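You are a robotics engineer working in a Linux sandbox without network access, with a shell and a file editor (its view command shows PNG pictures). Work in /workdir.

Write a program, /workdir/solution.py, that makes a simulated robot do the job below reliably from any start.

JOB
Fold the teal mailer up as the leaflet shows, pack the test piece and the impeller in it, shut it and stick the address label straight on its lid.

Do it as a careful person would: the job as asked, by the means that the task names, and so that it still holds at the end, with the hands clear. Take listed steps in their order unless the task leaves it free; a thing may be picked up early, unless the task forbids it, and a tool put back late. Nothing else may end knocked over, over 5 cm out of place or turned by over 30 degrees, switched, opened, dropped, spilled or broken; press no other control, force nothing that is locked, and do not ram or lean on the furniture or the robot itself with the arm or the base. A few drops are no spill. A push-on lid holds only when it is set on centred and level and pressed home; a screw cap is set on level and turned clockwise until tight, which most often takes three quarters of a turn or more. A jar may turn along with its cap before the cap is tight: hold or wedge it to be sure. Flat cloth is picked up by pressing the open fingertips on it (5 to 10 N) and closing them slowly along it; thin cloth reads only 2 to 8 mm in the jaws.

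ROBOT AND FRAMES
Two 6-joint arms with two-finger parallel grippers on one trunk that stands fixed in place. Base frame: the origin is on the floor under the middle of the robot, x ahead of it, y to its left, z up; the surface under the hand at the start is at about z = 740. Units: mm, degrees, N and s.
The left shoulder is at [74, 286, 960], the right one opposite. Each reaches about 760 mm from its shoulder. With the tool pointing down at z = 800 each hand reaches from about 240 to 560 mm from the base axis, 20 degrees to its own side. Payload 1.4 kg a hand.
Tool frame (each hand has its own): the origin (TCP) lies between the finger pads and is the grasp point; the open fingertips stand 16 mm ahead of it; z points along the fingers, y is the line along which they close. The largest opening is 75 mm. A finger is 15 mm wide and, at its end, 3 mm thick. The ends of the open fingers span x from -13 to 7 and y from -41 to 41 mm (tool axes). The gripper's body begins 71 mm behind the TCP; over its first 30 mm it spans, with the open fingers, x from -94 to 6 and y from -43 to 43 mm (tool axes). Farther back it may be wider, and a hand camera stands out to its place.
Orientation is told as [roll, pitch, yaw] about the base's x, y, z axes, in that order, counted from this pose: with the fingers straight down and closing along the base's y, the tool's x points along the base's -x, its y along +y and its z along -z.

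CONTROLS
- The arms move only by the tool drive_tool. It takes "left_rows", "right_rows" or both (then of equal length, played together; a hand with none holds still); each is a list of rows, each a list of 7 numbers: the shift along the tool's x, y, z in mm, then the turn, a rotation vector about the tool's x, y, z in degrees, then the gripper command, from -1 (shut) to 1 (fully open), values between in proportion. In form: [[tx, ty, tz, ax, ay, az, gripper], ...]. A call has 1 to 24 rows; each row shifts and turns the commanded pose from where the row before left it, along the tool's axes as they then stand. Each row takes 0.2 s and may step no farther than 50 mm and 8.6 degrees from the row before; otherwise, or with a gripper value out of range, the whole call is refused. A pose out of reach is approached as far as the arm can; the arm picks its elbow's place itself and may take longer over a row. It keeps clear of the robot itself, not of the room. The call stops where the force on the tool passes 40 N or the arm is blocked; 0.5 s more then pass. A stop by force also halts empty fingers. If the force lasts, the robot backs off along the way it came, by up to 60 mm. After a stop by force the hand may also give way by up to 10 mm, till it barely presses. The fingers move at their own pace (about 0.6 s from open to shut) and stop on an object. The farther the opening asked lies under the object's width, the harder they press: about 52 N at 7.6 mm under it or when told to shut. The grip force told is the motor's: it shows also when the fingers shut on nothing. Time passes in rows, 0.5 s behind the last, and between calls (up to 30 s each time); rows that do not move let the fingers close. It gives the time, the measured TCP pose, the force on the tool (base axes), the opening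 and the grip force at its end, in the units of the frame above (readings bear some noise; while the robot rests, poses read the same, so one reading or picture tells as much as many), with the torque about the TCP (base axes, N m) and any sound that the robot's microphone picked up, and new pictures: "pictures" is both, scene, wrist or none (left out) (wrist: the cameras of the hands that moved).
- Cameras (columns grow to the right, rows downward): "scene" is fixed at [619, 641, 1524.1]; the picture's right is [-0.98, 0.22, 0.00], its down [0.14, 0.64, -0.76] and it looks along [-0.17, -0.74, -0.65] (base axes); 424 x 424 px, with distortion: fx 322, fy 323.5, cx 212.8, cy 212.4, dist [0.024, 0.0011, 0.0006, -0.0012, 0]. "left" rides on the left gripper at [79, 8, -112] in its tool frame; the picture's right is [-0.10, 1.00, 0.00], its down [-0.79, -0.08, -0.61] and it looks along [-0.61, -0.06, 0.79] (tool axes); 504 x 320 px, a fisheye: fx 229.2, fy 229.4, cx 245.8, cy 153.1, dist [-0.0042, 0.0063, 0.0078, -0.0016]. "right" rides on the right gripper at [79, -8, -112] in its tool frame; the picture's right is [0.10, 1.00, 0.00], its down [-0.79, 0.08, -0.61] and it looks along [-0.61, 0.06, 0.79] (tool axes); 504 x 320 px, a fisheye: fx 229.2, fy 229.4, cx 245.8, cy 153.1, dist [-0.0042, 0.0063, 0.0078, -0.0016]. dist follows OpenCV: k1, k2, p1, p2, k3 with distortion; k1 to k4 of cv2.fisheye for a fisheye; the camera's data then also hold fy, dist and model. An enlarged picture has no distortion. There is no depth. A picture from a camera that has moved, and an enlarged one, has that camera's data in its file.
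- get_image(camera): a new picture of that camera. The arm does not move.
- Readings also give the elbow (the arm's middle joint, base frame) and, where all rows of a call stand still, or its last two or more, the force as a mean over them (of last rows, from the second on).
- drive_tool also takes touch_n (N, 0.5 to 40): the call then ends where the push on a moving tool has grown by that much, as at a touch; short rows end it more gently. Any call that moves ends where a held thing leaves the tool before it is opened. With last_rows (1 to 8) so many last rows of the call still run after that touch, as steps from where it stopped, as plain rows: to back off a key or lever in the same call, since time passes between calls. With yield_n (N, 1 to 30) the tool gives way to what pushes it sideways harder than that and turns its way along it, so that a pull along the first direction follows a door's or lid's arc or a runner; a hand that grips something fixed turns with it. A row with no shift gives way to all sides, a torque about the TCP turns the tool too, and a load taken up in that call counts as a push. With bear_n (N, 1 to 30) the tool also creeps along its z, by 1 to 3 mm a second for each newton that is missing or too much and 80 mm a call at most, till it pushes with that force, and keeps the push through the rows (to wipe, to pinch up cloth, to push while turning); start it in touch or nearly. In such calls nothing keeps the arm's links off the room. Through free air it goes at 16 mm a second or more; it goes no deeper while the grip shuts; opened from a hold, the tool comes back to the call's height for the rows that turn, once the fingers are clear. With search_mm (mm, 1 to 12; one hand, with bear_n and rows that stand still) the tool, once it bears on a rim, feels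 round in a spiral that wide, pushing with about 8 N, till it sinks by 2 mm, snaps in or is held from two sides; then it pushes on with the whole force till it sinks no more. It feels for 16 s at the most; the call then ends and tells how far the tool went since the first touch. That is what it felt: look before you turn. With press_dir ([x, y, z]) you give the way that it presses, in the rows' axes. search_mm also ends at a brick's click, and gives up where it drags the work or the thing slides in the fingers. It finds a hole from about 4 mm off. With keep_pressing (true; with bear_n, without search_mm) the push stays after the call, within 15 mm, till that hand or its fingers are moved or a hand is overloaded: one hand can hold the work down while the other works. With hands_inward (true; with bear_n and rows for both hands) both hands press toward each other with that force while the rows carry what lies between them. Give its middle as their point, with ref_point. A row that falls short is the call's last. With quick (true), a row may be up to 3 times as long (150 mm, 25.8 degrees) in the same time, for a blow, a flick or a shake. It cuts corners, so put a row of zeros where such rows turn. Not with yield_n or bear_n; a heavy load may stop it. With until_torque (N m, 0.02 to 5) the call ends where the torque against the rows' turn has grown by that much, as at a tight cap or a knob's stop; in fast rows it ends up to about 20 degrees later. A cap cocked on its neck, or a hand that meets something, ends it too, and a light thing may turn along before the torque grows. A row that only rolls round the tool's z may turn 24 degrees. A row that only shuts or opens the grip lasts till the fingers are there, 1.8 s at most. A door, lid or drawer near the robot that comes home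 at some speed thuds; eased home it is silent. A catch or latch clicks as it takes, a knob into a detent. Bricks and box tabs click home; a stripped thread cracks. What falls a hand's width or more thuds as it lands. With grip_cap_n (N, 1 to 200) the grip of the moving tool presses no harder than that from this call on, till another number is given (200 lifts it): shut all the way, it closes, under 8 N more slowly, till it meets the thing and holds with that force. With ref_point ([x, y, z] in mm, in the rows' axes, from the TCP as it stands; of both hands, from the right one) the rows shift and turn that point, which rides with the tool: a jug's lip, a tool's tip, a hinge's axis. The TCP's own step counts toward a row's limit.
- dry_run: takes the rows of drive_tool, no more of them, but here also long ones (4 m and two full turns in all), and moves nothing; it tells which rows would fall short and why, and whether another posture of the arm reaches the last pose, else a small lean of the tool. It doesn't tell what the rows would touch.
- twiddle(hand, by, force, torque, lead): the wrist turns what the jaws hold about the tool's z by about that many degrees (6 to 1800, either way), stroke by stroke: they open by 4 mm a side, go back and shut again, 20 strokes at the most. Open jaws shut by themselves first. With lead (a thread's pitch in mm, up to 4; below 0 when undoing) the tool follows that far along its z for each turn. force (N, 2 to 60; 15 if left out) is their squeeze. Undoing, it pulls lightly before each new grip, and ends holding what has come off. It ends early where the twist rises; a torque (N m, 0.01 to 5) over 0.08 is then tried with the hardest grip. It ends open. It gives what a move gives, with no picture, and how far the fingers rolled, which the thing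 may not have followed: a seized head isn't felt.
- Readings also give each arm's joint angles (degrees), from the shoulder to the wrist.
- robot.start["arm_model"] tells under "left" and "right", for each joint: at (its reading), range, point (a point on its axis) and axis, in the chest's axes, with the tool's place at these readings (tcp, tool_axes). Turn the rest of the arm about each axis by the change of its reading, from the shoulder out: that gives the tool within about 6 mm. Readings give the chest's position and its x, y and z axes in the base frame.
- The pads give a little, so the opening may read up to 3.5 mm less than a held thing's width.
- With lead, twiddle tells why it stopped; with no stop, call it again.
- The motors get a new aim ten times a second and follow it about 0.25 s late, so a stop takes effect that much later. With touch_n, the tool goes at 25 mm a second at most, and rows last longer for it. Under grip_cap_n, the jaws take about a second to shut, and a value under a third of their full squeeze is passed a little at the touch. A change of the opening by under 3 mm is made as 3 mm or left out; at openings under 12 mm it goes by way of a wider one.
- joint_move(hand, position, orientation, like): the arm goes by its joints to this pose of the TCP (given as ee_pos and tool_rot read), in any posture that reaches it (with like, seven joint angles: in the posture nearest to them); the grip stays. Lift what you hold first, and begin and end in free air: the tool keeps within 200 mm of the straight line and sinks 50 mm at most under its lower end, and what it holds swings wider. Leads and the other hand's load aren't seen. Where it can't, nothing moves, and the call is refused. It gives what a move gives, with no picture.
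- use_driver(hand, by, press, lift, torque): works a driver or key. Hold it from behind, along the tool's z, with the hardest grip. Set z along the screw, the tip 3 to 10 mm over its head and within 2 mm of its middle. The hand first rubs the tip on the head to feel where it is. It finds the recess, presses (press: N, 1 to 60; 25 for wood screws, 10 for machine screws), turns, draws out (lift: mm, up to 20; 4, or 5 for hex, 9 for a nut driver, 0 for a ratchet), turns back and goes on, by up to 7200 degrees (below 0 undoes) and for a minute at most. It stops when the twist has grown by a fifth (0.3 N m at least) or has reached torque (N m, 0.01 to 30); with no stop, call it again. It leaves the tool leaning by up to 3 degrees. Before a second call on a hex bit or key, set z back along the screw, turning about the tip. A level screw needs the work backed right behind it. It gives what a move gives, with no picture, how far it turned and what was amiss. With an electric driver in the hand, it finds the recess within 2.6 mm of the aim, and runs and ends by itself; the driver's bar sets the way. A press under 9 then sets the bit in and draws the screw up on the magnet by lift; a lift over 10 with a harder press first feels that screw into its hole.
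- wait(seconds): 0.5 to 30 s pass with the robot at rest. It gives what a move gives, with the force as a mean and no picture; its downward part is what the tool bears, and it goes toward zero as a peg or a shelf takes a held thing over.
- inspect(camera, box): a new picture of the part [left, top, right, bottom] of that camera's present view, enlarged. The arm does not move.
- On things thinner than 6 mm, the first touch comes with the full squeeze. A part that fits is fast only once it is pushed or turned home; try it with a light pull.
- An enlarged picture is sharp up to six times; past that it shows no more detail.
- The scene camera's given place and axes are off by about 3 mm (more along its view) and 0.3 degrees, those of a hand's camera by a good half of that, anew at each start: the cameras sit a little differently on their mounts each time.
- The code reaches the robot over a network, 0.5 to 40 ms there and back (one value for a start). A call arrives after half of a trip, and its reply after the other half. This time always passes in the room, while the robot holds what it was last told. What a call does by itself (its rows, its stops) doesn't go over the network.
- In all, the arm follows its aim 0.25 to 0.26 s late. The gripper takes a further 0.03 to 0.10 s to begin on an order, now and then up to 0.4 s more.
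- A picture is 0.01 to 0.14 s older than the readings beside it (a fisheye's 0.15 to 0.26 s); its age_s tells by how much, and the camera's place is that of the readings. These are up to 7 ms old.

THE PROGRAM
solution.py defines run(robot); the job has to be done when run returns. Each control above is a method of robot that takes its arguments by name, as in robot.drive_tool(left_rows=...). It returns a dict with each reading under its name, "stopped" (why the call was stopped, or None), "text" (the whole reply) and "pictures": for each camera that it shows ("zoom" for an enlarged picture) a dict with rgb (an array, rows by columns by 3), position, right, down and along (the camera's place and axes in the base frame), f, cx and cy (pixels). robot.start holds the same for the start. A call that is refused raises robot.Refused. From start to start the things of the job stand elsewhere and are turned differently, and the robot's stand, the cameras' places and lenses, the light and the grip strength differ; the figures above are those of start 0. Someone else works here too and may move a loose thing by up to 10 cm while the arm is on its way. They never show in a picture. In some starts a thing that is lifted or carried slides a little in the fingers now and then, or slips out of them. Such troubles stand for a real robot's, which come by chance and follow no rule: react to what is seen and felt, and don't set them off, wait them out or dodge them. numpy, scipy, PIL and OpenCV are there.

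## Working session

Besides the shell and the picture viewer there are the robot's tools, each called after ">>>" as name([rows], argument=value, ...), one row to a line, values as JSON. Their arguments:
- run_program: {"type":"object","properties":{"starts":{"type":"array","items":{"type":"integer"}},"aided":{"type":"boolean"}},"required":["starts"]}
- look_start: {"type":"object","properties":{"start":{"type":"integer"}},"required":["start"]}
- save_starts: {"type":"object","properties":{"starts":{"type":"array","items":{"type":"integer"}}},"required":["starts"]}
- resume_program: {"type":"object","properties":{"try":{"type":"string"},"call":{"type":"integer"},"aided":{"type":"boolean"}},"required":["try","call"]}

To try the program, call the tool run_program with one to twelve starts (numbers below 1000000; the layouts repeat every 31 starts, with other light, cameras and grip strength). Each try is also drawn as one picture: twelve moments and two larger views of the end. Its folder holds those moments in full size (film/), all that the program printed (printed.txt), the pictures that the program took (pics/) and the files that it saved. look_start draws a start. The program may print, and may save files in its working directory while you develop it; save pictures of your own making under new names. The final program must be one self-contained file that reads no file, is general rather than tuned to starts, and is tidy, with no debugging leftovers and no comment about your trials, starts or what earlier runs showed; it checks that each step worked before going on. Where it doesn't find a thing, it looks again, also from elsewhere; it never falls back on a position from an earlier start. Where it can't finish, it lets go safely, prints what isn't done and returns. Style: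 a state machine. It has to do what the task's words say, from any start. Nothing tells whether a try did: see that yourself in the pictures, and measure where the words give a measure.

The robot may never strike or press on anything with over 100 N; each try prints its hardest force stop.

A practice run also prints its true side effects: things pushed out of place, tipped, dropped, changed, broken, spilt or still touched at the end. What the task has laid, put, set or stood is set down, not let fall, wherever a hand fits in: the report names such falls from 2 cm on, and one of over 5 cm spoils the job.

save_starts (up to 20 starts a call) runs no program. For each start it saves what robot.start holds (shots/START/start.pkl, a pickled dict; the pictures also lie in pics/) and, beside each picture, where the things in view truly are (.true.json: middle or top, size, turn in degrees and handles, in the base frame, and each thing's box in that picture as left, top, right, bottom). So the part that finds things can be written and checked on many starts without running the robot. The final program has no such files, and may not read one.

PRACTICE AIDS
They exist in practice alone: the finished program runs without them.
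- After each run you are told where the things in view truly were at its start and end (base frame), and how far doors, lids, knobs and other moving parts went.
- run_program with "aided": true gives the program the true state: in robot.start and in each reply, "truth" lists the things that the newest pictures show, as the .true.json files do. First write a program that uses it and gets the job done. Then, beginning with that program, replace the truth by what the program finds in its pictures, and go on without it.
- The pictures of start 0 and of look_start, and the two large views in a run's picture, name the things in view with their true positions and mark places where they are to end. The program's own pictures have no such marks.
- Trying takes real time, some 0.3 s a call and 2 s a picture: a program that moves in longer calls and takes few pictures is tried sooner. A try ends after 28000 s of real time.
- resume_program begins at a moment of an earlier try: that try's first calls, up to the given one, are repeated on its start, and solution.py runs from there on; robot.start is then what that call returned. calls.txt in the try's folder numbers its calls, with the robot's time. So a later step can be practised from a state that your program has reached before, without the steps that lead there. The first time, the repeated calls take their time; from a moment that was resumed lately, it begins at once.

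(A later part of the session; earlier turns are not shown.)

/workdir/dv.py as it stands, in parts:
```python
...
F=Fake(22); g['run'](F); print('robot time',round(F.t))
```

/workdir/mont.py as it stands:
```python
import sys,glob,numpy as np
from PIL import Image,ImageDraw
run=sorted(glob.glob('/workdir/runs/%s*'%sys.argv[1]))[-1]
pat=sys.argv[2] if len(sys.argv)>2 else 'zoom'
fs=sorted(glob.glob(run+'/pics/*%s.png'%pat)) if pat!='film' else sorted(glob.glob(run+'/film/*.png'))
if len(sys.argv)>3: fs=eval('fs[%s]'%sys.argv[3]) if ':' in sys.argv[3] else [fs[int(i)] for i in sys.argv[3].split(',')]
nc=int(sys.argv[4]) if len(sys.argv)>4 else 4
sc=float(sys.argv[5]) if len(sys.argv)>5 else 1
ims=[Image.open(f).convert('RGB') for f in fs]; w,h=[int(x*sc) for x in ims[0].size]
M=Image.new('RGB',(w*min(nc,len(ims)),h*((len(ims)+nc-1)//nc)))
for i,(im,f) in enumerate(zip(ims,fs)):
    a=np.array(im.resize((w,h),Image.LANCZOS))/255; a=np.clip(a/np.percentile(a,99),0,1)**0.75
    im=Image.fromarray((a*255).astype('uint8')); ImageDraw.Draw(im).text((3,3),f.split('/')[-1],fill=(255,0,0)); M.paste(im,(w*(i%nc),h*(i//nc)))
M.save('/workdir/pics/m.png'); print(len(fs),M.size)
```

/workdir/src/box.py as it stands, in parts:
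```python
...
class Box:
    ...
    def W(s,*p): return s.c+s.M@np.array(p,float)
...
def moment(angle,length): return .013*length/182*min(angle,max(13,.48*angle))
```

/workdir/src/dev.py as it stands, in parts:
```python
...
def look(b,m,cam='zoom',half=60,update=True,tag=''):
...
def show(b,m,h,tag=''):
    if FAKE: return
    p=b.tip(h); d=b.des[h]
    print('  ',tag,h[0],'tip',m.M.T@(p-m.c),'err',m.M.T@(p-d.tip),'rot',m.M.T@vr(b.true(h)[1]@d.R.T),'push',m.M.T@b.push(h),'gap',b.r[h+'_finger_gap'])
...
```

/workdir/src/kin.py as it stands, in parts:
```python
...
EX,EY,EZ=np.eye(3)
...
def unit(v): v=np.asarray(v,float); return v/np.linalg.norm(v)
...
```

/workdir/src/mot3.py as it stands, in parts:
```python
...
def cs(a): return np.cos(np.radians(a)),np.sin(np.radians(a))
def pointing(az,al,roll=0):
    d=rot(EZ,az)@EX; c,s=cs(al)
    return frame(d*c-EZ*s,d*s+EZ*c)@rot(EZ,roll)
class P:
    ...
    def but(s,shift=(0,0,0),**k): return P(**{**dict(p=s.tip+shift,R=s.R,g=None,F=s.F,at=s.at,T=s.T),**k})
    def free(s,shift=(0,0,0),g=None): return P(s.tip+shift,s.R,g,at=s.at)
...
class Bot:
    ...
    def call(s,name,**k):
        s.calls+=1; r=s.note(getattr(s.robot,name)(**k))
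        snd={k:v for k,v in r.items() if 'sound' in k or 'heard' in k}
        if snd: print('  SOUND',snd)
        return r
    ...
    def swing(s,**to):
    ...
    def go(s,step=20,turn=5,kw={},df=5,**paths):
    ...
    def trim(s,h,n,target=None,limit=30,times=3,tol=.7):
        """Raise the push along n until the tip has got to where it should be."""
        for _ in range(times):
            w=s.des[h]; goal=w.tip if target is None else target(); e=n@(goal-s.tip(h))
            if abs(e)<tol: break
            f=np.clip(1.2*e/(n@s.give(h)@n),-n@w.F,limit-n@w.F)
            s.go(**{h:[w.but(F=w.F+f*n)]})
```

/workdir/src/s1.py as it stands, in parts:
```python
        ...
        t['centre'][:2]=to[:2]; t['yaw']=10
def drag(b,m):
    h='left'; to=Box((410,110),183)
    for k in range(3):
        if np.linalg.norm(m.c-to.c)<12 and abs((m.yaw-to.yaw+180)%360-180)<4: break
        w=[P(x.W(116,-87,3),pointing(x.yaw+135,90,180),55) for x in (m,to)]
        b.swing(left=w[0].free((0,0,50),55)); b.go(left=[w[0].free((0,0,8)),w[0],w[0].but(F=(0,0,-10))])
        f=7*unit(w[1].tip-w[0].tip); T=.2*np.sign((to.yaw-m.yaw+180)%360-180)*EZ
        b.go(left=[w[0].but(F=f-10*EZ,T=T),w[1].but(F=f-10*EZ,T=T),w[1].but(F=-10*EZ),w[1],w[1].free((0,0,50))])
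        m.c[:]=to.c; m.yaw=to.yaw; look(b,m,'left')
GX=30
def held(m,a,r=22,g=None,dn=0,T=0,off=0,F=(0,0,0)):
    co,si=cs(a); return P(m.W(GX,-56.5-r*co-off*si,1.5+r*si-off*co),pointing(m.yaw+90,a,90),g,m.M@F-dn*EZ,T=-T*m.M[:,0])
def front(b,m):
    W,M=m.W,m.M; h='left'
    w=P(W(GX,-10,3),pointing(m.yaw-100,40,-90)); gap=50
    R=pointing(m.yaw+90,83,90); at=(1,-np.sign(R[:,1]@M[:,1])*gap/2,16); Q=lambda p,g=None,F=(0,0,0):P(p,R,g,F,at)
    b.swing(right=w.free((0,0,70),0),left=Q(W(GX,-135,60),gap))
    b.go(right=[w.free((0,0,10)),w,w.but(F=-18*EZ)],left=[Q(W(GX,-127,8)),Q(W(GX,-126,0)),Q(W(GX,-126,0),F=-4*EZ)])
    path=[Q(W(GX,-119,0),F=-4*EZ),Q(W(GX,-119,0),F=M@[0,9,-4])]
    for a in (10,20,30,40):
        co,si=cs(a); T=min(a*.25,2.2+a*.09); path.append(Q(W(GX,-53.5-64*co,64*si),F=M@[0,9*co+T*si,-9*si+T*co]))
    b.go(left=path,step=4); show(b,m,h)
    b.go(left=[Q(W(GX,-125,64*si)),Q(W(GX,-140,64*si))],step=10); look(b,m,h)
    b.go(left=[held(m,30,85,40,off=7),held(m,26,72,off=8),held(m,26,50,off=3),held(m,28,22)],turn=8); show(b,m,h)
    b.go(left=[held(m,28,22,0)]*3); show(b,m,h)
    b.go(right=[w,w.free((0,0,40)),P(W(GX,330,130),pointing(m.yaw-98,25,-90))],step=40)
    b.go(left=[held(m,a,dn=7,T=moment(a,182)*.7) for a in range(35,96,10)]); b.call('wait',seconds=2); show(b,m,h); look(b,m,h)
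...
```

```bash
cd /workdir && tail -5 runs/027_start22/calls.txt; python3 mont.py 027 film 8:12 4 0.9
```

```text
23 49.5 s drive_tool
24 53.4 s drive_tool
25 55.0 s drive_tool
26 55.0 s get_image
27 58.2 s drive_tool
4 (2304, 360)
```

View /workdir/pics/m.png

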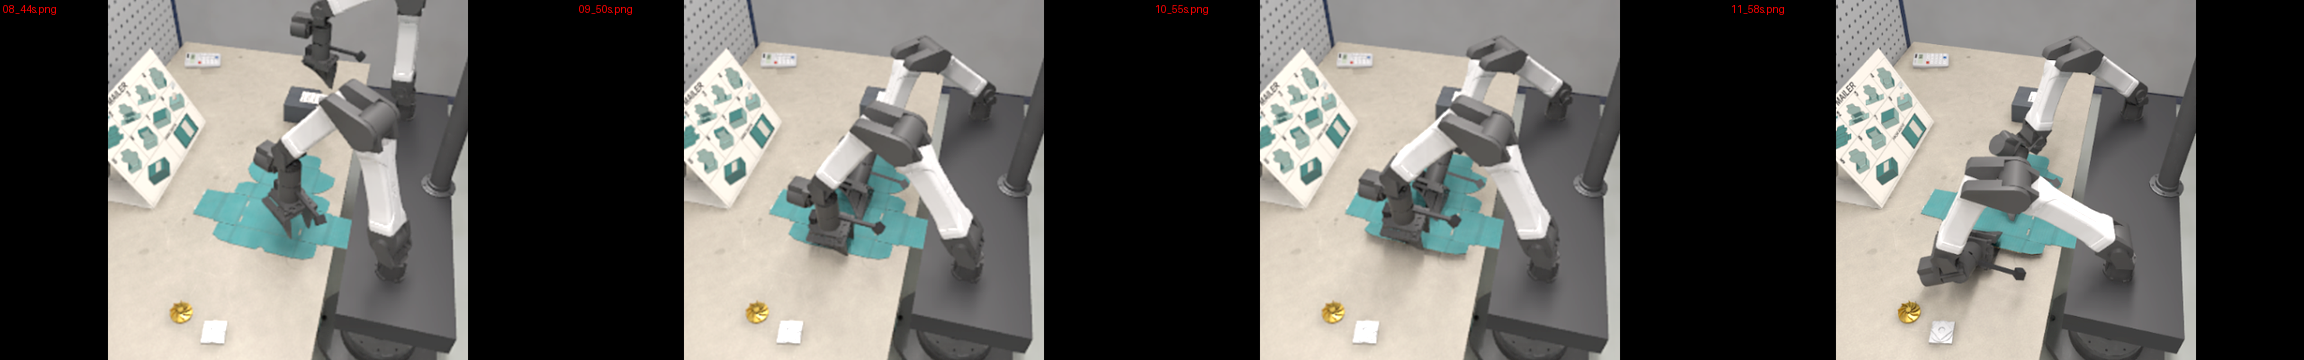

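```bash
cd /workdir && python3 - <<'E'
s=open('src/s1.py').read()
a=s.index("def drag"); c=s.index("GX=30")
s=s[:a]+'''def drag(b,m):
    h='left'; to=Box((410,110),m.yaw)
    w=[P(x.W(0,20,3),pointing(0,90,180)) for x in (m,to)]
    b.swing(left=w[0].free((0,0,50),0)); b.go(left=[w[0].free((0,0,8)),w[0],w[0].but(F=(0,0,-8))])
    f=5*unit(w[1].tip-w[0].tip)
    b.go(left=[w[0].but(F=f-8*EZ),w[1].but(F=f-8*EZ),w[1].but(F=-8*EZ),w[1],w[1].free((0,0,50))])
    m.c[:]=to.c; look(b,m,'left')
'''+s[c:]
s=s.replace("""    b.go(left=[held(m,30,85,40,off=7),held(m,26,72,off=8),held(m,26,50,off=3),held(m,28,22)],turn=8); show(b,m,h)
    b.go(left=[held(m,28,22,0)]*3); show(b,m,h)""","""    R=pointing(m.yaw+90,28,90); at=(1,-np.sign(R[2,1])*12,16)
    b.go(left=[Q(W(GX,-150,30),24),Q(W(GX,-132,7)),Q(W(GX,-110,7)),Q(W(GX,-77,11))],turn=8); show(b,m,h)
    b.go(left=[held(m,28,22,0,off=-6)]+[held(m,28,22,0)]*2); show(b,m,h)""")
open('src/s1.py','w').write(s)
E
python3 dv.py s1 027:aside
```

```text
resume runs/027_start22 call 9
== mark drag call 12
== mark front call 21
== mark back call 29
robot time 51
```

>>> resume_program(try="runs/027_start22", call=9, aided=true)

```text
start 22: the program ran to its end; ended at 64 s after 18 calls; force stops 1, the hardest at 40 N; side effects: sp label feed is still touched; picture: runs/028_start22/film.png
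truly, at the start (base frame, mm): teal mailer middle [433.0, -12.0, 741.0], turned -180.0 degrees; test piece middle [264.0, 212.0, 749.0], turned 80.0 degrees; teal mailer inside top [433.0, -16.0, 743.0], turned -180.0 degrees; impeller middle [492.0, 318.0, 749.0], turned -51.0 degrees; address label middle [363.0, -390.0, 815.0], turned -90.0 degrees; teal mailer right lid wing middle [328.0, -187.0, 741.0], turned to 0.0 degrees (shut 90.0, open 0.0); teal mailer lid middle [433.0, -187.0, 741.0], turned to -0.0 degrees (shut 90.0, open 0.0); teal mailer right back ear middle [318.0, -99.0, 741.0], turned to 0.0 degrees (shut 90.0, open 0.0); teal mailer back wall middle [433.0, -100.0, 741.0], turned to -0.0 degrees (shut 90.0, open 0.0); teal mailer tuck flap middle [433.0, -269.0, 741.0], turned to -0.0 degrees (shut 90.0, open 0.0); teal mailer right outer wall middle [308.0, -12.0, 741.0], turned to -0.0 degrees (shut 90.0, open 0.0); teal mailer left lid wing middle [538.0, -187.0, 741.0], turned to 0.0 degrees (shut 90.0, open 0.0); teal mailer right front ear middle [318.0, 74.0, 741.0], turned to -0.0 degrees (shut 90.0, open 0.0); label feeder middle [401.0, -390.0, 777.0], turned -90.0 degrees; teal mailer right wall top middle [273.0, -12.0, 741.0], turned to 0.0 degrees (shut 90.0, open 0.0); teal mailer right inner wall middle [239.0, -12.0, 741.0], turned to 0.0 degrees (shut 90.0, open 0.0)
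truly, at the end (base frame, mm): teal mailer middle [417.0, 82.0, 742.0], turned -178.0 degrees; test piece middle [425.0, 478.0, 749.0], turned -169.0 degrees; teal mailer inside top [417.0, 78.0, 743.0], turned -178.0 degrees; impeller middle [518.0, 448.0, 749.0], turned 10.0 degrees; address label middle [363.0, -390.0, 815.0], turned -90.0 degrees; teal mailer front wall middle [414.0, 169.0, 742.0], turned to 0.0 degrees (shut 90.0, open 0.0); teal mailer tuck flap middle [426.0, -175.0, 742.0], turned to 0.0 degrees (shut 90.0, open 0.0); teal mailer right front ear middle [299.0, 164.0, 742.0], turned to 0.0 degrees (shut 90.0, open 0.0); teal mailer lid middle [423.0, -93.0, 741.0], turned to 0.0 degrees (shut 90.0, open 0.0); teal mailer right outer wall middle [292.0, 77.0, 742.0], turned to 0.4 degrees (shut 90.0, open 0.0); teal mailer right lid wing middle [318.0, -97.0, 741.0], turned to 0.0 degrees (shut 90.0, open 0.0); teal mailer left front ear middle [529.0, 173.0, 742.0], turned to 0.0 degrees (shut 90.0, open 0.0); teal mailer right wall top middle [257.0, 76.0, 742.0], turned to -0.0 degrees (shut 90.0, open 0.0); teal mailer left lid wing middle [528.0, -89.0, 742.0], turned to 0.1 degrees (shut 90.0, open 0.0); teal mailer left outer wall middle [542.0, 86.0, 742.0], turned to 0.1 degrees (shut 90.0, open 0.0); teal mailer back wall middle [420.0, -6.0, 742.0], turned to -0.0 degrees (shut 90.0, open 0.0)
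truly, parts that move: teal mailer right lid wing turns from 90 (shut) to 0 (open) degrees: 0 at the start, 0 to 0 on the way, 0 at the end; teal mailer lid turns from 90 (shut) to 0 (open) degrees: -0 at the start, -0.1 to -0 on the way, 0 at the end; teal mailer right back ear turns from 90 (shut) to 0 (open) degrees: 0 at the start, 0 to 0 on the way, 0 at the end; teal mailer back wall turns from 90 (shut) to 0 (open) degrees: -0 at the start, -0 to 0.1 on the way, -0 at the end; teal mailer tuck flap turns from 90 (shut) to 0 (open) degrees: -0 at the start, -0 to -0 on the way, 0 at the end; teal mailer right outer wall turns from 90 (shut) to 0 (open) degrees: -0 at the start, -0 to 0.8 on the way, 0.4 at the end; teal mailer left lid wing turns from 90 (shut) to 0 (open) degrees: 0 at the start, 0 to 0.1 on the way, 0.1 at the end; teal mailer right front ear turns from 90 (shut) to 0 (open) degrees: -0 at the start, -0 to -0 on the way, 0 at the end
  t=32 box [419.0, 84.0, 741.0] -179.0 tilt 0 
== mark drag call 13
    l tip [ 21.1 -41.7  45.9] err [-8.9 60.8  4.8] rot [12.   1.4 -1.5] push [-0.1  0.2  0.6] gap 49.6
  t=43 box [419.0, 81.0, 741.0] -178.0 tilt 0 outer+=1
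    l tip [ 33.8 -75.5   8. ] err [ 3.8  1.5 -3. ] rot [-0.9 -0.5 -0.3] push [-0.2 -1.9  1.7] gap 23.6
    l tip [ 30.  -75.5  11.9] err [-0.   0.4  0.1] rot [-0.  -0.2 -0.1] push [-0.3 -0.1  0.1] gap 0.0
    l tip [ 37.1 -69.1   8.4] err [  7.1 -14.5 -15. ] rot [-3.7 -1.2 -0.5] push [-0.   0.2 -0.6] gap 0.0
  t=58 box [417.0, 82.0, 742.0] -178.0 tilt 0 
== mark front call 24
  t=62 box [417.0, 82.0, 742.0] -178.0 tilt 0 
Traceback (most recent call last):
  File "solution.py", line 241, in run
    for f in todo: f(b,m); mark(b,m,f.__name__)
                   ~^^^^^
  File "solution.py", line 289, in back
    b.go(right=[w.free((0,0,40)),w.free(M@[0,-60,0]),w.free(M@[0,-150,0])],step=30)
    ~~~~^^^^^^^^^^^^^^^^^^^^^^^^^^^^^^^^^^^^^^^^^^^^^^^^^^^^^^^^^^^^^^^^^^^^^^^^^^^
  File "solution.py", line 149, in go
    return s.play(seq,kw)
           ~~~~~~^^^^^^^^
  File "solution.py", line 167, in play
    raise RuntimeError(str(bad))
RuntimeError: ['stopped in row 7 (right hand): the force on the tool passed its limit at 40 N (the readings are from after the stop); the commanded pose is now the measured one']
```

```bash
cd /workdir && cat > src/t1.py <<'E'
def lift(b,m):
    W,M=m.W,m.M; h='left'
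    w=P(W(GX,-10,3),pointing(m.yaw-100,40,-90)); gap=50
    R=pointing(m.yaw+90,83,90); at=(1,-np.sign(R[:,1]@M[:,1])*gap/2,16); Q=lambda p,g=None,F=(0,0,0):P(p,R,g,F,at)
    b.swing(right=w.free((0,0,70),0),left=Q(W(GX,-135,60),gap))
    b.go(right=[w.free((0,0,10)),w,w.but(F=-18*EZ)],left=[Q(W(GX,-127,8)),Q(W(GX,-126,0)),Q(W(GX,-126,0),F=-4*EZ)]); show(b,m,h); show(b,m,'right')
    path=[Q(W(GX,-119,0),F=-4*EZ),Q(W(GX,-119,0),F=M@[0,4.5,-4]),Q(W(GX,-119,0),F=M@[0,9,-4])]
    for a in (3,6,10,20,30,40):
        co,si=cs(a); T=min(a*.25,2.2+a*.09)-4*max(0,1-a/10); path.append(Q(W(GX,-53.5-64*co,64*si),F=M@[0,9*co+T*si,-9*si+T*co]))
    for p in path: b.go(left=[p],step=4); show(b,m,h)
    show(b,m,'right')
STAGES=[aside,drag,lift]
E
python3 dv.py s1,t1 028:drag
```

```text
resume runs/028_start22 call 13
== mark lift call 24
robot time 13
```

>>> resume_program(try="runs/028_start22", call=13)

```text
start 22: the program ran to its end; ended at 46 s after 11 calls; force stops 0; side effects: sp box is still touched; picture: runs/029_start22/film.png
truly, at the start (base frame, mm): teal mailer middle [433.0, -12.0, 741.0], turned -180.0 degrees; test piece middle [264.0, 212.0, 749.0], turned 80.0 degrees; teal mailer inside top [433.0, -16.0, 743.0], turned -180.0 degrees; impeller middle [492.0, 318.0, 749.0], turned -51.0 degrees; address label middle [363.0, -390.0, 815.0], turned -90.0 degrees; teal mailer right lid wing middle [328.0, -187.0, 741.0], turned to 0.0 degrees (shut 90.0, open 0.0); teal mailer lid middle [433.0, -187.0, 741.0], turned to -0.0 degrees (shut 90.0, open 0.0); teal mailer right back ear middle [318.0, -99.0, 741.0], turned to 0.0 degrees (shut 90.0, open 0.0); teal mailer back wall middle [433.0, -100.0, 741.0], turned to -0.0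 degrees (shut 90.0, open 0.0); teal mailer tuck flap middle [433.0, -269.0, 741.0], turned to -0.0 degrees (shut 90.0, open 0.0); teal mailer right outer wall middle [308.0, -12.0, 741.0], turned to -0.0 degrees (shut 90.0, open 0.0); teal mailer left lid wing middle [538.0, -187.0, 741.0], turned to 0.0 degrees (shut 90.0, open 0.0); teal mailer right front ear middle [318.0, 74.0, 741.0], turned to -0.0 degrees (shut 90.0, open 0.0); label feeder middle [401.0, -390.0, 777.0], turned -90.0 degrees; teal mailer right wall top middle [273.0, -12.0, 741.0], turned to 0.0 degrees (shut 90.0, open 0.0); teal mailer right inner wall middle [239.0, -12.0, 741.0], turned to 0.0 degrees (shut 90.0, open 0.0)
truly, at the end (base frame, mm): teal mailer middle [419.0, 82.0, 741.0], turned -179.0 degrees; test piece middle [425.0, 478.0, 749.0], turned -169.0 degrees; teal mailer inside top [419.0, 78.0, 743.0], turned -179.0 degrees; impeller middle [518.0, 448.0, 749.0], turned 10.0 degrees; teal mailer back wall middle [421.0, -6.0, 742.0], turned to 0.1 degrees (shut 90.0, open 0.0); teal mailer right outer wall middle [294.0, 79.0, 742.0], turned to 0.7 degrees (shut 90.0, open 0.0); teal mailer front wall middle [417.0, 170.0, 741.0], turned to 0.0 degrees (shut 90.0, open 0.0); teal mailer right back ear middle [306.0, -8.0, 742.0], turned to 0.0 degrees (shut 90.0, open 0.0); teal mailer right front ear middle [302.0, 166.0, 742.0], turned to 0.0 degrees (shut 90.0, open 0.0); teal mailer right wall top middle [259.0, 78.0, 742.0], turned to -0.0 degrees (shut 90.0, open 0.0); teal mailer left outer wall middle [544.0, 85.0, 742.0], turned to 0.1 degrees (shut 90.0, open 0.0); teal mailer right inner wall middle [225.0, 77.0, 743.0], turned to 0.0 degrees (shut 90.0,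 open 0.0); teal mailer left front ear middle [532.0, 172.0, 742.0], turned to 0.0 degrees (shut 90.0, open 0.0); teal mailer left back ear middle [536.0, -2.0, 742.0], turned to 0.1 degrees (shut 90.0, open 0.0); teal mailer lid middle [423.0, -92.0, 742.0], turned to -0.1 degrees (shut 90.0, open 0.0); teal mailer right lid wing middle [318.0, -95.0, 742.0], turned to 0.0 degrees (shut 90.0, open 0.0)
truly, parts that move: teal mailer right lid wing turns from 90 (shut) to 0 (open) degrees: 0 at the start, 0 to 0 on the way, 0 at the end; teal mailer lid turns from 90 (shut) to 0 (open) degrees: -0 at the start, -0.1 to -0 on the way, -0.1 at the end; teal mailer right back ear turns from 90 (shut) to 0 (open) degrees: 0 at the start, 0 to 0 on the way, 0 at the end; teal mailer back wall turns from 90 (shut) to 0 (open) degrees: -0 at the start, -0 to 0.1 on the way, 0.1 at the end; teal mailer tuck flap turns from 90 (shut) to 0 (open) degrees: -0 at the start, -0 to -0 on the way, -0 at the end; teal mailer right outer wall turns from 90 (shut) to 0 (open) degrees: -0 at the start, -0 to 0.7 on the way, 0.7 at the end; teal mailer left lid wing turns from 90 (shut) to 0 (open) degrees: 0 at the start, 0 to 0 on the way, 0 at the end; teal mailer right front ear turns from 90 (shut) to 0 (open) degrees: -0 at the start, -0 to -0 on the way, 0 at the end
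    l tip [  29.9 -125.4    0.2] err [-0.1  0.6  0.2] rot [ 0.  -0.1 -0.1] push [-0.1  0.  -4.6] gap 49.6
    r tip [ 36.9 -11.5   1.2] err [ 6.9 -1.5 -1.8] rot [-0.  -1.6  0.5] push [ -0.3   1.2 -17.7] gap 0.0
    l tip [  29.6 -125.1    0.4] err [-0.4 -6.1  0.4] rot [-0.9 -0.6  0. ] push [ 0.   1.2 -6.2] gap 49.8
    l tip [  29.6 -120.2    0.4] err [-0.4 -1.2  0.4] rot [-0.1 -0.5  0.5] push [-0.1  4.8 -6.2] gap 50.0
    l tip [  29.5 -120.4    0.5] err [-0.5 -1.4  0.5] rot [-0.2 -0.5  0.5] push [-0.1  9.4 -6.2] gap 50.4
    l tip [  29.5 -120.6    1.1] err [-0.5 -3.2 -2.3] rot [-0.7 -0.4  0.1] push [ 0.1  9.5 -2.8] gap 50.6
    l tip [  29.5 -120.6    1.9] err [-0.5 -3.4 -4.7] rot [-0.8 -0.4  0.1] push [ 0.2  9.4 -0.2] gap 50.6
    l tip [  29.6 -120.     8.2] err [-0.4 -3.5 -2.9] rot [-0.7 -0.3  0.2] push [0.1 9.8 1.1] gap 50.6
    l tip [ 27.8 -62.4  30.5] err [-2.2 51.3  8.6] rot [ 9.7 -0.  -1.8] push [-1.1  1.5  0.4] gap 49.6
    l tip [ 24.6 -52.3  38.1] err [-5.4 56.7  6.1] rot [11.5  0.8 -1.1] push [-0.3  0.4  0.5] gap 49.6
    l tip [ 22.7 -43.2  46.4] err [-7.3 59.3  5.3] rot [12.   1.3 -1.1] push [-0.1  0.2  0.4] gap 49.6
    r tip [ 38.7 -11.    1. ] err [ 8.7 -1.  -2. ] rot [-0.2 -1.9  0.9] push [ -0.5   0.7 -18.3] gap 0.0
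== mark lift call 24
```

```bash
cd /workdir && python3 - <<'E'
s=open('src/s1.py').read()
s=s[:s.index("GX=30")]+'''GX=30
def held(m,a,r=22,g=None,dn=0,T=0,off=0,F=(0,0,0),fl=0):
    """Front wall in the jaws at a degrees from the table, the floor raised by fl about the back crease."""
    co,si=cs(a); cf,sf=cs(fl)
    return P(m.W(GX,56.5-113*cf-r*co-off*si,1.5+113*sf+r*si-off*co),pointing(m.yaw+90,a,90),g,m.M@F-dn*EZ,T=-T*m.M[:,0])
def pin(m): return P(m.W(GX,85,3),pointing(m.yaw-100,42,-90))
def lift(b,m):
    W,M=m.W,m.M; h='left'; w=pin(m); gap=40; push=5
    R=pointing(m.yaw+90,85,90); at=(1,-np.sign(R[:,1]@M[:,1])*gap/2,16); Q=lambda p,g=None,F=(0,0,0):P(p,R,g,F,at)
    b.swing(right=w.free((0,0,70),0),left=Q(W(GX,-135,60),gap))
    b.go(right=[w.free((0,0,10)),w,w.but(F=-18*EZ)],left=[Q(W(GX,-127,8)),Q(W(GX,-126,0)),Q(W(GX,-126,0),F=-3*EZ)])
    b.go(left=[Q(W(GX,-120,0),F=M@[0,3,-3]),Q(W(GX,-120,0),F=M@[0,push+1,-3])],step=3); show(b,m,h)
    path=[]
    for a in (2,5,10,15,20,25,30,35,40):
        co,si=cs(a); T=.3+moment(a,182)/.177; path.append(Q(W(GX,56.5-175*co,175*si),F=M@[0,push*co+T*si,-push*si+T*co]))
    b.go(left=path,step=16); show(b,m,h)
    b.go(left=[Q(W(GX,-125,175*si)),Q(W(GX,-150,175*si))],step=15); look(b,m,h,update=False)
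def front(b,m):
    W,M=m.W,m.M; h='left'; w=pin(m)
    R=pointing(m.yaw+90,25,90); at=(1,-np.sign(R[2,1])*25,16); Q=lambda p,g=None,F=(0,0,0):P(p,R,g,F,at)
    b.go(left=[Q(W(GX,-150,70),50),Q(W(GX,-135,12)),Q(W(GX,-110,15)),Q(W(GX,-75,30))],turn=8); show(b,m,h)
    b.go(left=[held(m,27,22,0,off=-16,fl=12),held(m,27,22,0,off=-6,fl=12),held(m,27,22,0,fl=14),held(m,27,22,0,fl=14)]); show(b,m,h)
    def up(fl,T=None):
        co,si=cs(fl); n=(moment(fl,182)-.1)/.113 if T is None else T; return held(m,fl+10,fl=fl,F=(0,n*si+.1*fl*co,n*co-.1*fl*si),T=.1)
    b.go(left=[up(a) for a in range(20,91,10)]); b.call('wait',seconds=2); show(b,m,h); look(b,m,update=False)
    b.go(left=[up(70,2),up(50,0).free()])
    b.go(right=[w,w.free((0,0,30)),P(W(GX,345,110),w.R)],step=40); look(b,m,update=False)
    b.go(left=[held(m,42,fl=25),held(m,35,dn=3),held(m,35,dn=10,T=.15)]); show(b,m,h); look(b,m)
def back(b,m):
    W,M=m.W,m.M
    def push(th,r,al,lean=0):
        co,si=cs(th); n=min(moment(th,182),.013*max(0,th-50))/r*1000
        return P(W(GX,56.5+r*co+4.5*si,1.5+r*si-4.5*co),pointing(m.yaw-98,al,-90),F=M@[0,-n*si-lean*n*co,n*co-lean*n*si])
    w=push(48,56,25)
    b.go(right=[w.free(M@[0,140,50]),w.free(M@[0,60,5]),w.free(M@[0,10,0])],step=30)
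    for path in ([w,push(60,52,25,.8),push(75,50,30,.6),push(90,48,35,.5)],[push(105,48,45,.4),push(120,48,52,.3),push(135,48,60,.2),push(152,48,65,0)]):
        b.go(right=path,left=[held(m,35,dn=12,T=.15,F=.4*w.F@M*[0,-1,0]) for w in path],step=8); show(b,m,'right'); show(b,m,'left'); look(b,m,update=False)
    b.trim('right',unit(path[-1].F)); show(b,m,'right'); b.call('wait',seconds=5); look(b,m,update=False)
    b.go(right=[push(120,48,50).free(),push(80,48,35).free(),push(80,48,35).free(M@[0,40,10])],left=[held(m,35,dn=8)],step=15); look(b,m)
STAGES=[aside,drag,lift,front,back]
'''
open('src/s1.py','w').write(s)
E
python3 dv.py s1 028:drag
```

```text
resume runs/028_start22 call 13
== mark lift call 18
== mark front call 25
== mark back call 30
robot time 38
```

>>> resume_program(try="runs/028_start22", call=13, aided=true)

```text
start 22: the program ran to its end; ended at 82 s after 28 calls; force stops 0; side effects: sp box front is still touched; sp box lid is still touched; picture: runs/030_start22/film.png
truly, at the start (base frame, mm): teal mailer middle [433.0, -12.0, 741.0], turned -180.0 degrees; test piece middle [264.0, 212.0, 749.0], turned 80.0 degrees; teal mailer inside top [433.0, -16.0, 743.0], turned -180.0 degrees; impeller middle [492.0, 318.0, 749.0], turned -51.0 degrees; address label middle [363.0, -390.0, 815.0], turned -90.0 degrees; teal mailer right lid wing middle [328.0, -187.0, 741.0], turned to 0.0 degrees (shut 90.0, open 0.0); teal mailer lid middle [433.0, -187.0, 741.0], turned to -0.0 degrees (shut 90.0, open 0.0); teal mailer right back ear middle [318.0, -99.0, 741.0], turned to 0.0 degrees (shut 90.0, open 0.0); teal mailer back wall middle [433.0, -100.0, 741.0], turned to -0.0 degrees (shut 90.0, open 0.0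); teal mailer tuck flap middle [433.0, -269.0, 741.0], turned to -0.0 degrees (shut 90.0, open 0.0); teal mailer right outer wall middle [308.0, -12.0, 741.0], turned to -0.0 degrees (shut 90.0, open 0.0); teal mailer left lid wing middle [538.0, -187.0, 741.0], turned to 0.0 degrees (shut 90.0, open 0.0); teal mailer right front ear middle [318.0, 74.0, 741.0], turned to -0.0 degrees (shut 90.0, open 0.0); label feeder middle [401.0, -390.0, 777.0], turned -90.0 degrees; teal mailer right wall top middle [273.0, -12.0, 741.0], turned to 0.0 degrees (shut 90.0, open 0.0); teal mailer right inner wall middle [239.0, -12.0, 741.0], turned to 0.0 degrees (shut 90.0, open 0.0)
truly, at the end (base frame, mm): teal mailer middle [421.0, 91.0, 741.0], turned -179.0 degrees; test piece middle [425.0, 478.0, 749.0], turned -169.0 degrees; teal mailer inside top [422.0, 87.0, 743.0], turned -179.0 degrees; impeller middle [518.0, 448.0, 749.0], turned 10.0 degrees; address label middle [363.0, -390.0, 815.0], turned -90.0 degrees; teal mailer front wall middle [420.0, 173.0, 759.0], turned to 33.5 degrees (shut 90.0, open 0.0); teal mailer lid middle [424.0, -36.0, 836.0], turned to -0.3 degrees (shut 90.0, open 0.0); teal mailer back wall middle [423.0, 16.0, 767.0], turned to 53.7 degrees (shut 90.0, open 0.0); teal mailer right lid wing middle [319.0, -38.0, 837.0], turned to 0.3 degrees (shut 90.0, open 0.0); teal mailer right front ear middle [305.0, 170.0, 758.0], turned to 0.0 degrees (shut 90.0, open 0.0); teal mailer right back ear middle [308.0, 14.0, 766.0], turned to 0.2 degrees (shut 90.0, open 0.0); teal mailer tuck flap middle [425.0, -85.0, 903.0], turned to -0.0 degrees (shut 90.0, open 0.0); teal mailer right outer wall middle [296.0, 88.0, 742.0], turned to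 0.4 degrees (shut 90.0, open 0.0); teal mailer left lid wing middle [529.0, -34.0, 837.0], turned to 0.1 degrees (shut 90.0, open 0.0); teal mailer left front ear middle [535.0, 175.0, 758.0], turned to 0.0 degrees (shut 90.0, open 0.0); teal mailer right wall top middle [262.0, 88.0, 742.0], turned to -0.0 degrees (shut 90.0, open 0.0)
truly, parts that move: teal mailer right lid wing turns from 90 (shut) to 0 (open) degrees: 0 at the start, 0 to 0.3 on the way, 0.3 at the end; teal mailer lid turns from 90 (shut) to 0 (open) degrees: -0 at the start, -0.3 to 1 on the way, -0.3 at the end; teal mailer right back ear turns from 90 (shut) to 0 (open) degrees: 0 at the start, 0 to 0.2 on the way, 0.2 at the end; teal mailer back wall turns from 90 (shut) to 0 (open) degrees: -0 at the start, -0 to 98.5 on the way, 53.7 at the end; teal mailer tuck flap turns from 90 (shut) to 0 (open) degrees: -0 at the start, -0 to -0 on the way, -0 at the end; teal mailer right outer wall turns from 90 (shut) to 0 (open) degrees: -0 at the start, -0 to 1.8 on the way, 0.4 at the end; teal mailer left lid wing turns from 90 (shut) to 0 (open) degrees: 0 at the start, 0 to 0.1 on the way, 0.1 at the end; teal mailer right front ear turns from 90 (shut) to 0 (open) degrees: -0 at the start, -0 to -0 on the way, 0 at the end
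    l tip [  29.7 -119.9    0.3] err [-0.3  0.1  0.3] rot [ 0.5 -0.3  0.2] push [-0.   6.1 -4.3] gap 40.6
    l tip [ 29.6 -79.9 112. ] err [-0.4 -2.3 -0.4] rot [-0.2  0.1 -0. ] push [ 0.2  5.3 -1.7] gap 40.4
  t=43 box [419.0, 84.0, 748.0] -179.0 tilt 7 back=7 outer+=1
== mark lift call 19
    l tip [ 31.1 -74.3  28.4] err [ 1.1  0.7 -1.6] rot [-0.2  0.1  0.1] push [ 0.6 -0.9  0.5] gap 50.0
    l tip [ 30.9 -67.8  40.5] err [0.9 5.  1.7] rot [ 0.7 -0.1 -0.4] push [ 0.3 -2.7  0.4] gap 2.0
    l tip [ 30.9  76.3 128.7] err [ 0.9 15.9 -7.5] rot [ 2.6 -0.1 -0.1] push [-0.4  1.9 -7.3] gap 2.0
  t=56 box [420.0, 19.0, 798.0] -179.0 tilt 99 front=-1 back=98 outer+=2
  t=61 box [421.0, 65.0, 787.0] -179.0 tilt 53 front=5 back=53 outer+=1 outer-=1
    l tip [ 30.4 -73.3   9.9] err [ 0.4  1.2 -4.2] rot [-0.2  0.2 -0.1] push [ 0.8 -1.7 -9.7] gap 2.0
  t=64 box [420.0, 86.0, 741.0] -179.0 tilt 0 front=34 back=44 outer+=1
== mark front call 29
    r tip [45.7 56.8 31.3] err [ 15.7  -4.2 -18.2] rot [ 2.  -1.9  1.3] push [ 0.1 -4.1 -0.4] gap 0.0
    l tip [ 31.4 -70.8   9.8] err [ 1.4  3.7 -4.3] rot [ 0.3  0.1 -0.9] push [  0.3   1.8 -11.2] gap 2.0
  t=69 box [419.0, 86.0, 741.0] -179.0 tilt 0 front=34 back=92
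    r tip [57.7 55.1 -1.1] err [ 27.7  38.9 -29.1] rot [ 9.6 -5.4  0.2] push [ -0.2 -10.7 -14.6] gap 0.0
    l tip [ 31.6 -71.9   9.8] err [ 1.6  2.6 -4.4] rot [ 0.4  0.2 -0.8] push [  0.4   1.8 -11.5] gap 2.0
  t=72 box [419.0, 87.0, 741.0] -179.0 tilt 0 front=34 back=98 lid=1
    r tip [57.8 57.2 -0.7] err [ 27.8  41.  -28.7] rot [10.  -5.7  0.2] push [-1.7 -7.1 -2.9] gap 0.0
  t=80 box [419.0, 87.0, 742.0] -179.0 tilt 0 front=34 back=98 lid=1
  t=82 box [421.0, 91.0, 741.0] -179.0 tilt 0 front=34 back=54
== mark back call 41
```

```bash
cd /workdir && cat > src/t1.py <<'E'
def back(b,m):
    W,M=m.W,m.M
    def push(th,r,al,lean=0):
        co,si=cs(th); n=min(moment(th,182),.013*max(0,th-45))/r*800
        return P(W(GX,56.5+r*co+4.5*si,1.5+r*si-4.5*co),pointing(m.yaw-90,al,-90),F=M@[0,-n*si-lean*n*co,n*co-lean*n*si])
    w=push(45,56,18)
    b.go(right=[w.free(M@[0,140,50]),w.free(M@[0,60,5]),w.free(M@[0,10,0])],step=30)
    for w in (w,push(60,54,18,.3),push(75,52,18,.3),push(90,52,18,.25),push(105,52,25,.15),push(120,52,35,.1),push(135,52,48,0),push(152,52,62,0)):
        b.go(right=[w],left=[held(m,35,dn=12,T=.15,F=.4*w.F@M*[0,-1,0])],step=8); show(b,m,'right',w.F@M); look(b,m,update=False)
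    b.trim('right',unit(w.F)); show(b,m,'right'); show(b,m,'left'); b.call('wait',seconds=5); look(b,m,update=False)
    b.go(right=[push(120,48,35).free(),push(80,48,25).free(),push(80,48,25).free(M@[0,40,10])],left=[held(m,35,dn=8)],step=15); look(b,m)
STAGES=[aside,drag,lift,front,back]
E
python3 dv.py s1,t1 030:front; python3 mont.py 030 zoom 0:8 4 0.8
```

```text
resume runs/030_start22 call 29
== mark back call 40
robot time 15
7 (1356, 678)
```

View /workdir/pics/m.png

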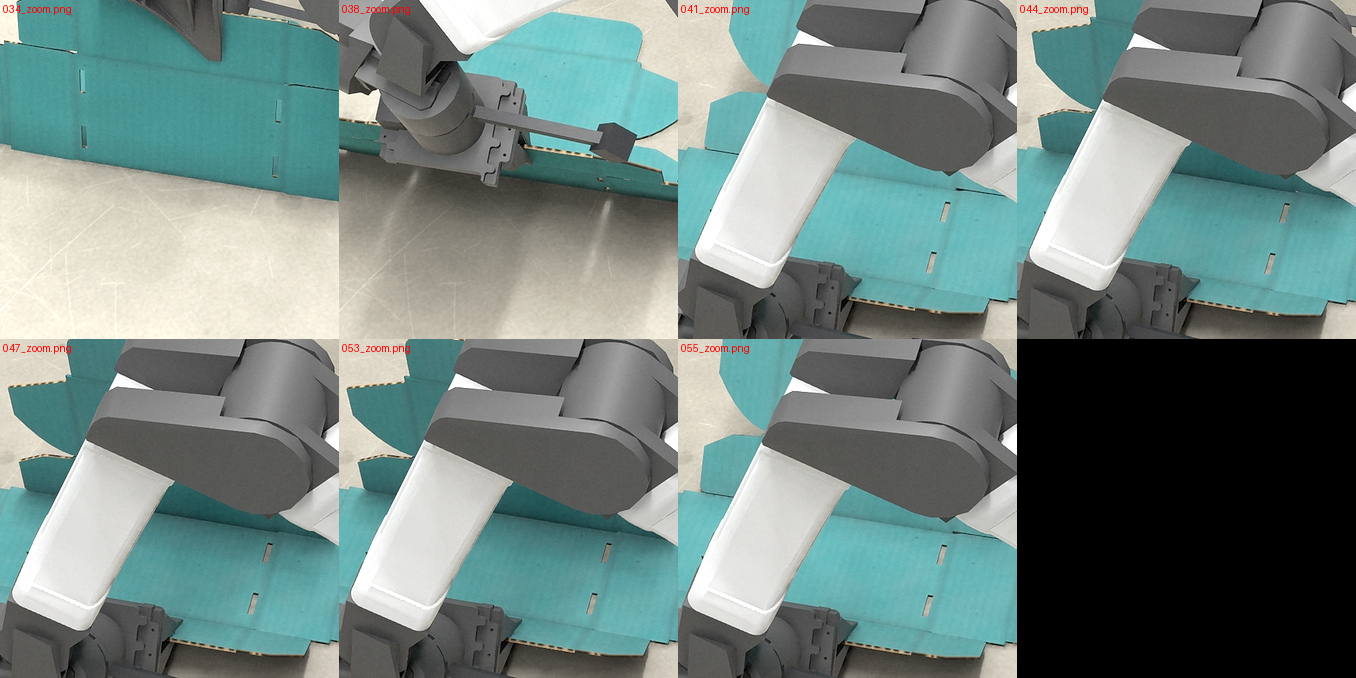

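>>> resume_program(try="runs/030_start22", call=29, aided=true)

```text
start 22: the program ran to its end; ended at 86 s after 21 calls; force stops 0; side effects: sp box front is still touched; picture: runs/031_start22/film.png
truly, at the start (base frame, mm): teal mailer middle [433.0, -12.0, 741.0], turned -180.0 degrees; test piece middle [264.0, 212.0, 749.0], turned 80.0 degrees; teal mailer inside top [433.0, -16.0, 743.0], turned -180.0 degrees; impeller middle [492.0, 318.0, 749.0], turned -51.0 degrees; address label middle [363.0, -390.0, 815.0], turned -90.0 degrees; teal mailer right lid wing middle [328.0, -187.0, 741.0], turned to 0.0 degrees (shut 90.0, open 0.0); teal mailer lid middle [433.0, -187.0, 741.0], turned to -0.0 degrees (shut 90.0, open 0.0); teal mailer right back ear middle [318.0, -99.0, 741.0], turned to 0.0 degrees (shut 90.0, open 0.0); teal mailer back wall middle [433.0, -100.0, 741.0], turned to -0.0 degrees (shut 90.0, open 0.0); teal mailer tuck flap middle [433.0, -269.0, 741.0], turned to -0.0 degrees (shut 90.0, open 0.0); teal mailer right outer wall middle [308.0, -12.0, 741.0], turned to -0.0 degrees (shut 90.0, open 0.0); teal mailer left lid wing middle [538.0, -187.0, 741.0], turned to 0.0 degrees (shut 90.0, open 0.0); teal mailer right front ear middle [318.0, 74.0, 741.0], turned to -0.0 degrees (shut 90.0, open 0.0); label feeder middle [401.0, -390.0, 777.0], turned -90.0 degrees; teal mailer right wall top middle [273.0, -12.0, 741.0], turned to 0.0 degrees (shut 90.0, open 0.0); teal mailer right inner wall middle [239.0, -12.0, 741.0], turned to 0.0 degrees (shut 90.0, open 0.0)
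truly, at the end (base frame, mm): teal mailer middle [421.0, 92.0, 741.0], turned -179.0 degrees; test piece middle [425.0, 478.0, 749.0], turned -169.0 degrees; teal mailer inside top [421.0, 88.0, 743.0], turned -179.0 degrees; impeller middle [518.0, 448.0, 749.0], turned 10.0 degrees; address label middle [363.0, -390.0, 815.0], turned -90.0 degrees; teal mailer front wall middle [420.0, 174.0, 759.0], turned to 34.0 degrees (shut 90.0, open 0.0); teal mailer back wall middle [421.0, 31.0, 773.0], turned to 82.0 degrees (shut 90.0, open 0.0); teal mailer lid middle [421.0, 19.0, 858.0], turned to 0.1 degrees (shut 90.0, open 0.0); teal mailer right front ear middle [305.0, 172.0, 758.0], turned to 0.0 degrees (shut 90.0, open 0.0); teal mailer right lid wing middle [316.0, 18.0, 859.0], turned to 0.5 degrees (shut 90.0, open 0.0); teal mailer right back ear middle [306.0, 29.0, 771.0], turned to -2.0 degrees (shut 90.0, open 0.0); teal mailer right outer wall middle [296.0, 90.0, 742.0], turned to 0.0 degrees (shut 90.0, open 0.0); teal mailer tuck flap middle [421.0, 7.0, 940.0], turned to 0.0 degrees (shut 90.0, open 0.0); teal mailer left front ear middle [535.0, 174.0, 758.0], turned to 0.0 degrees (shut 90.0, open 0.0); teal mailer right wall top middle [261.0, 90.0, 742.0], turned to -0.0 degrees (shut 90.0, open 0.0); teal mailer left lid wing middle [527.0, 20.0, 859.0], turned to 0.1 degrees (shut 90.0, open 0.0)
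truly, parts that move: teal mailer right lid wing turns from 90 (shut) to 0 (open) degrees: 0 at the start, 0 to 0.5 on the way, 0.5 at the end; teal mailer lid turns from 90 (shut) to 0 (open) degrees: -0 at the start, -0.3 to 0.4 on the way, 0.1 at the end; teal mailer right back ear turns from 90 (shut) to 0 (open) degrees: 0 at the start, -14.7 to 0.3 on the way, -2 at the end; teal mailer back wall turns from 90 (shut) to 0 (open) degrees: -0 at the start, -0 to 143.2 on the way, 82 at the end; teal mailer tuck flap turns from 90 (shut) to 0 (open) degrees: -0 at the start, -0 to -0 on the way, 0 at the end; teal mailer right outer wall turns from 90 (shut) to 0 (open) degrees: -0 at the start, -0 to 1.8 on the way, 0 at the end; teal mailer left lid wing turns from 90 (shut) to 0 (open) degrees: 0 at the start, 0 to 0.1 on the way, 0.1 at the end; teal mailer right front ear turns from 90 (shut) to 0 (open) degrees: -0 at the start, -0 to -0 on the way, 0 at the end
   [0. 0. 0.] r tip [32.1 99.2 34.8] err [ 2.1 -0.1 -3.1] rot [ 0.1 -0.4  0.2] push [-0.2  0.2  0.3] gap 0.0
  t=68 box [421.0, 90.0, 741.0] -179.0 tilt 0 front=35 back=44
   [-0.  -2.9  0.7] r tip [31.6 84.  44.8] err [ 1.6 -3.4 -1.2] rot [-0.1  0.1  0.5] push [-0.  -1.   0.7] gap 0.0
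  t=69 box [420.0, 90.0, 741.0] -179.0 tilt 0 front=34 back=58
   [ 0.  -6.3 -0.2] r tip [32.  67.4 48.4] err [ 2.  -6.9 -2.1] rot [0.4 0.5 0.6] push [-0.1 -2.1  1.2] gap 0.0
  t=70 box [420.0, 90.0, 741.0] -179.0 tilt 0 front=34 back=75
   [ 0.  -8.6 -2.2] r tip [30.2 51.3 51.4] err [ 0.2 -9.7 -2.1] rot [0.6 1.  0. ] push [ 0.6 -2.5 -0.7] gap 0.0
  t=71 box [420.0, 90.0, 741.0] -179.0 tilt 0 front=34 back=92
   [ 0.  -9.3 -4.1] r tip [36.3 41.7 41.1] err [  6.3  -5.6 -11.8] rot [ 1.7 -0.1  0.4] push [ 0.1 -4.  -0.7] gap 0.0
  t=72 box [420.0, 91.0, 741.0] -179.0 tilt 0 front=34 back=104
   [-0.  -9.4 -6.8] r tip [39.4 32.2 32.9] err [  9.4  -2.2 -15.9] rot [ 2.  -0.7  0.4] push [ 0.2 -4.4 -2.9] gap 0.0
  t=73 box [420.0, 91.0, 741.0] -179.0 tilt 0 front=34 back=121
   [-0.  -9.2 -9.2] r tip [39.7 23.3 27.1] err [  9.7   0.4 -14.4] rot [ 1.8 -0.8  0.8] push [-0.  -5.8 -5.1] gap 0.0
  t=75 box [420.0, 91.0, 741.0] -179.0 tilt 0 front=34 back=136 bear+=-1 bear-=-1
   [  0.   -6.9 -12.9] r tip [39.7 20.4 25.1] err [ 9.7  7.7 -4.8] rot [ 1.6 -2.4  0.5] push [ -0.7  -8.1 -13.7] gap 0.0
  t=76 box [420.0, 91.0, 741.0] -179.0 tilt 0 front=34 back=140 bear+=-6 bear-=-6
    r tip [39.7 20.4 25.1] err [ 9.7  7.7 -4.8] rot [ 1.6 -2.4  0.5] push [ -0.7  -8.1 -13.7] gap 0.0
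    l tip [ 30.9 -73.1   8.1] err [ 0.9  1.5 -6. ] rot [-0.2  0.1 -0.9] push [  0.1   1.1 -11.2] gap 2.0
  t=82 box [420.0, 91.0, 741.0] -179.0 tilt 0 front=34 back=143 bear+=-15
  t=86 box [421.0, 92.0, 741.0] -179.0 tilt 0 front=34 back=82 bear+=-2
== mark back call 50
```

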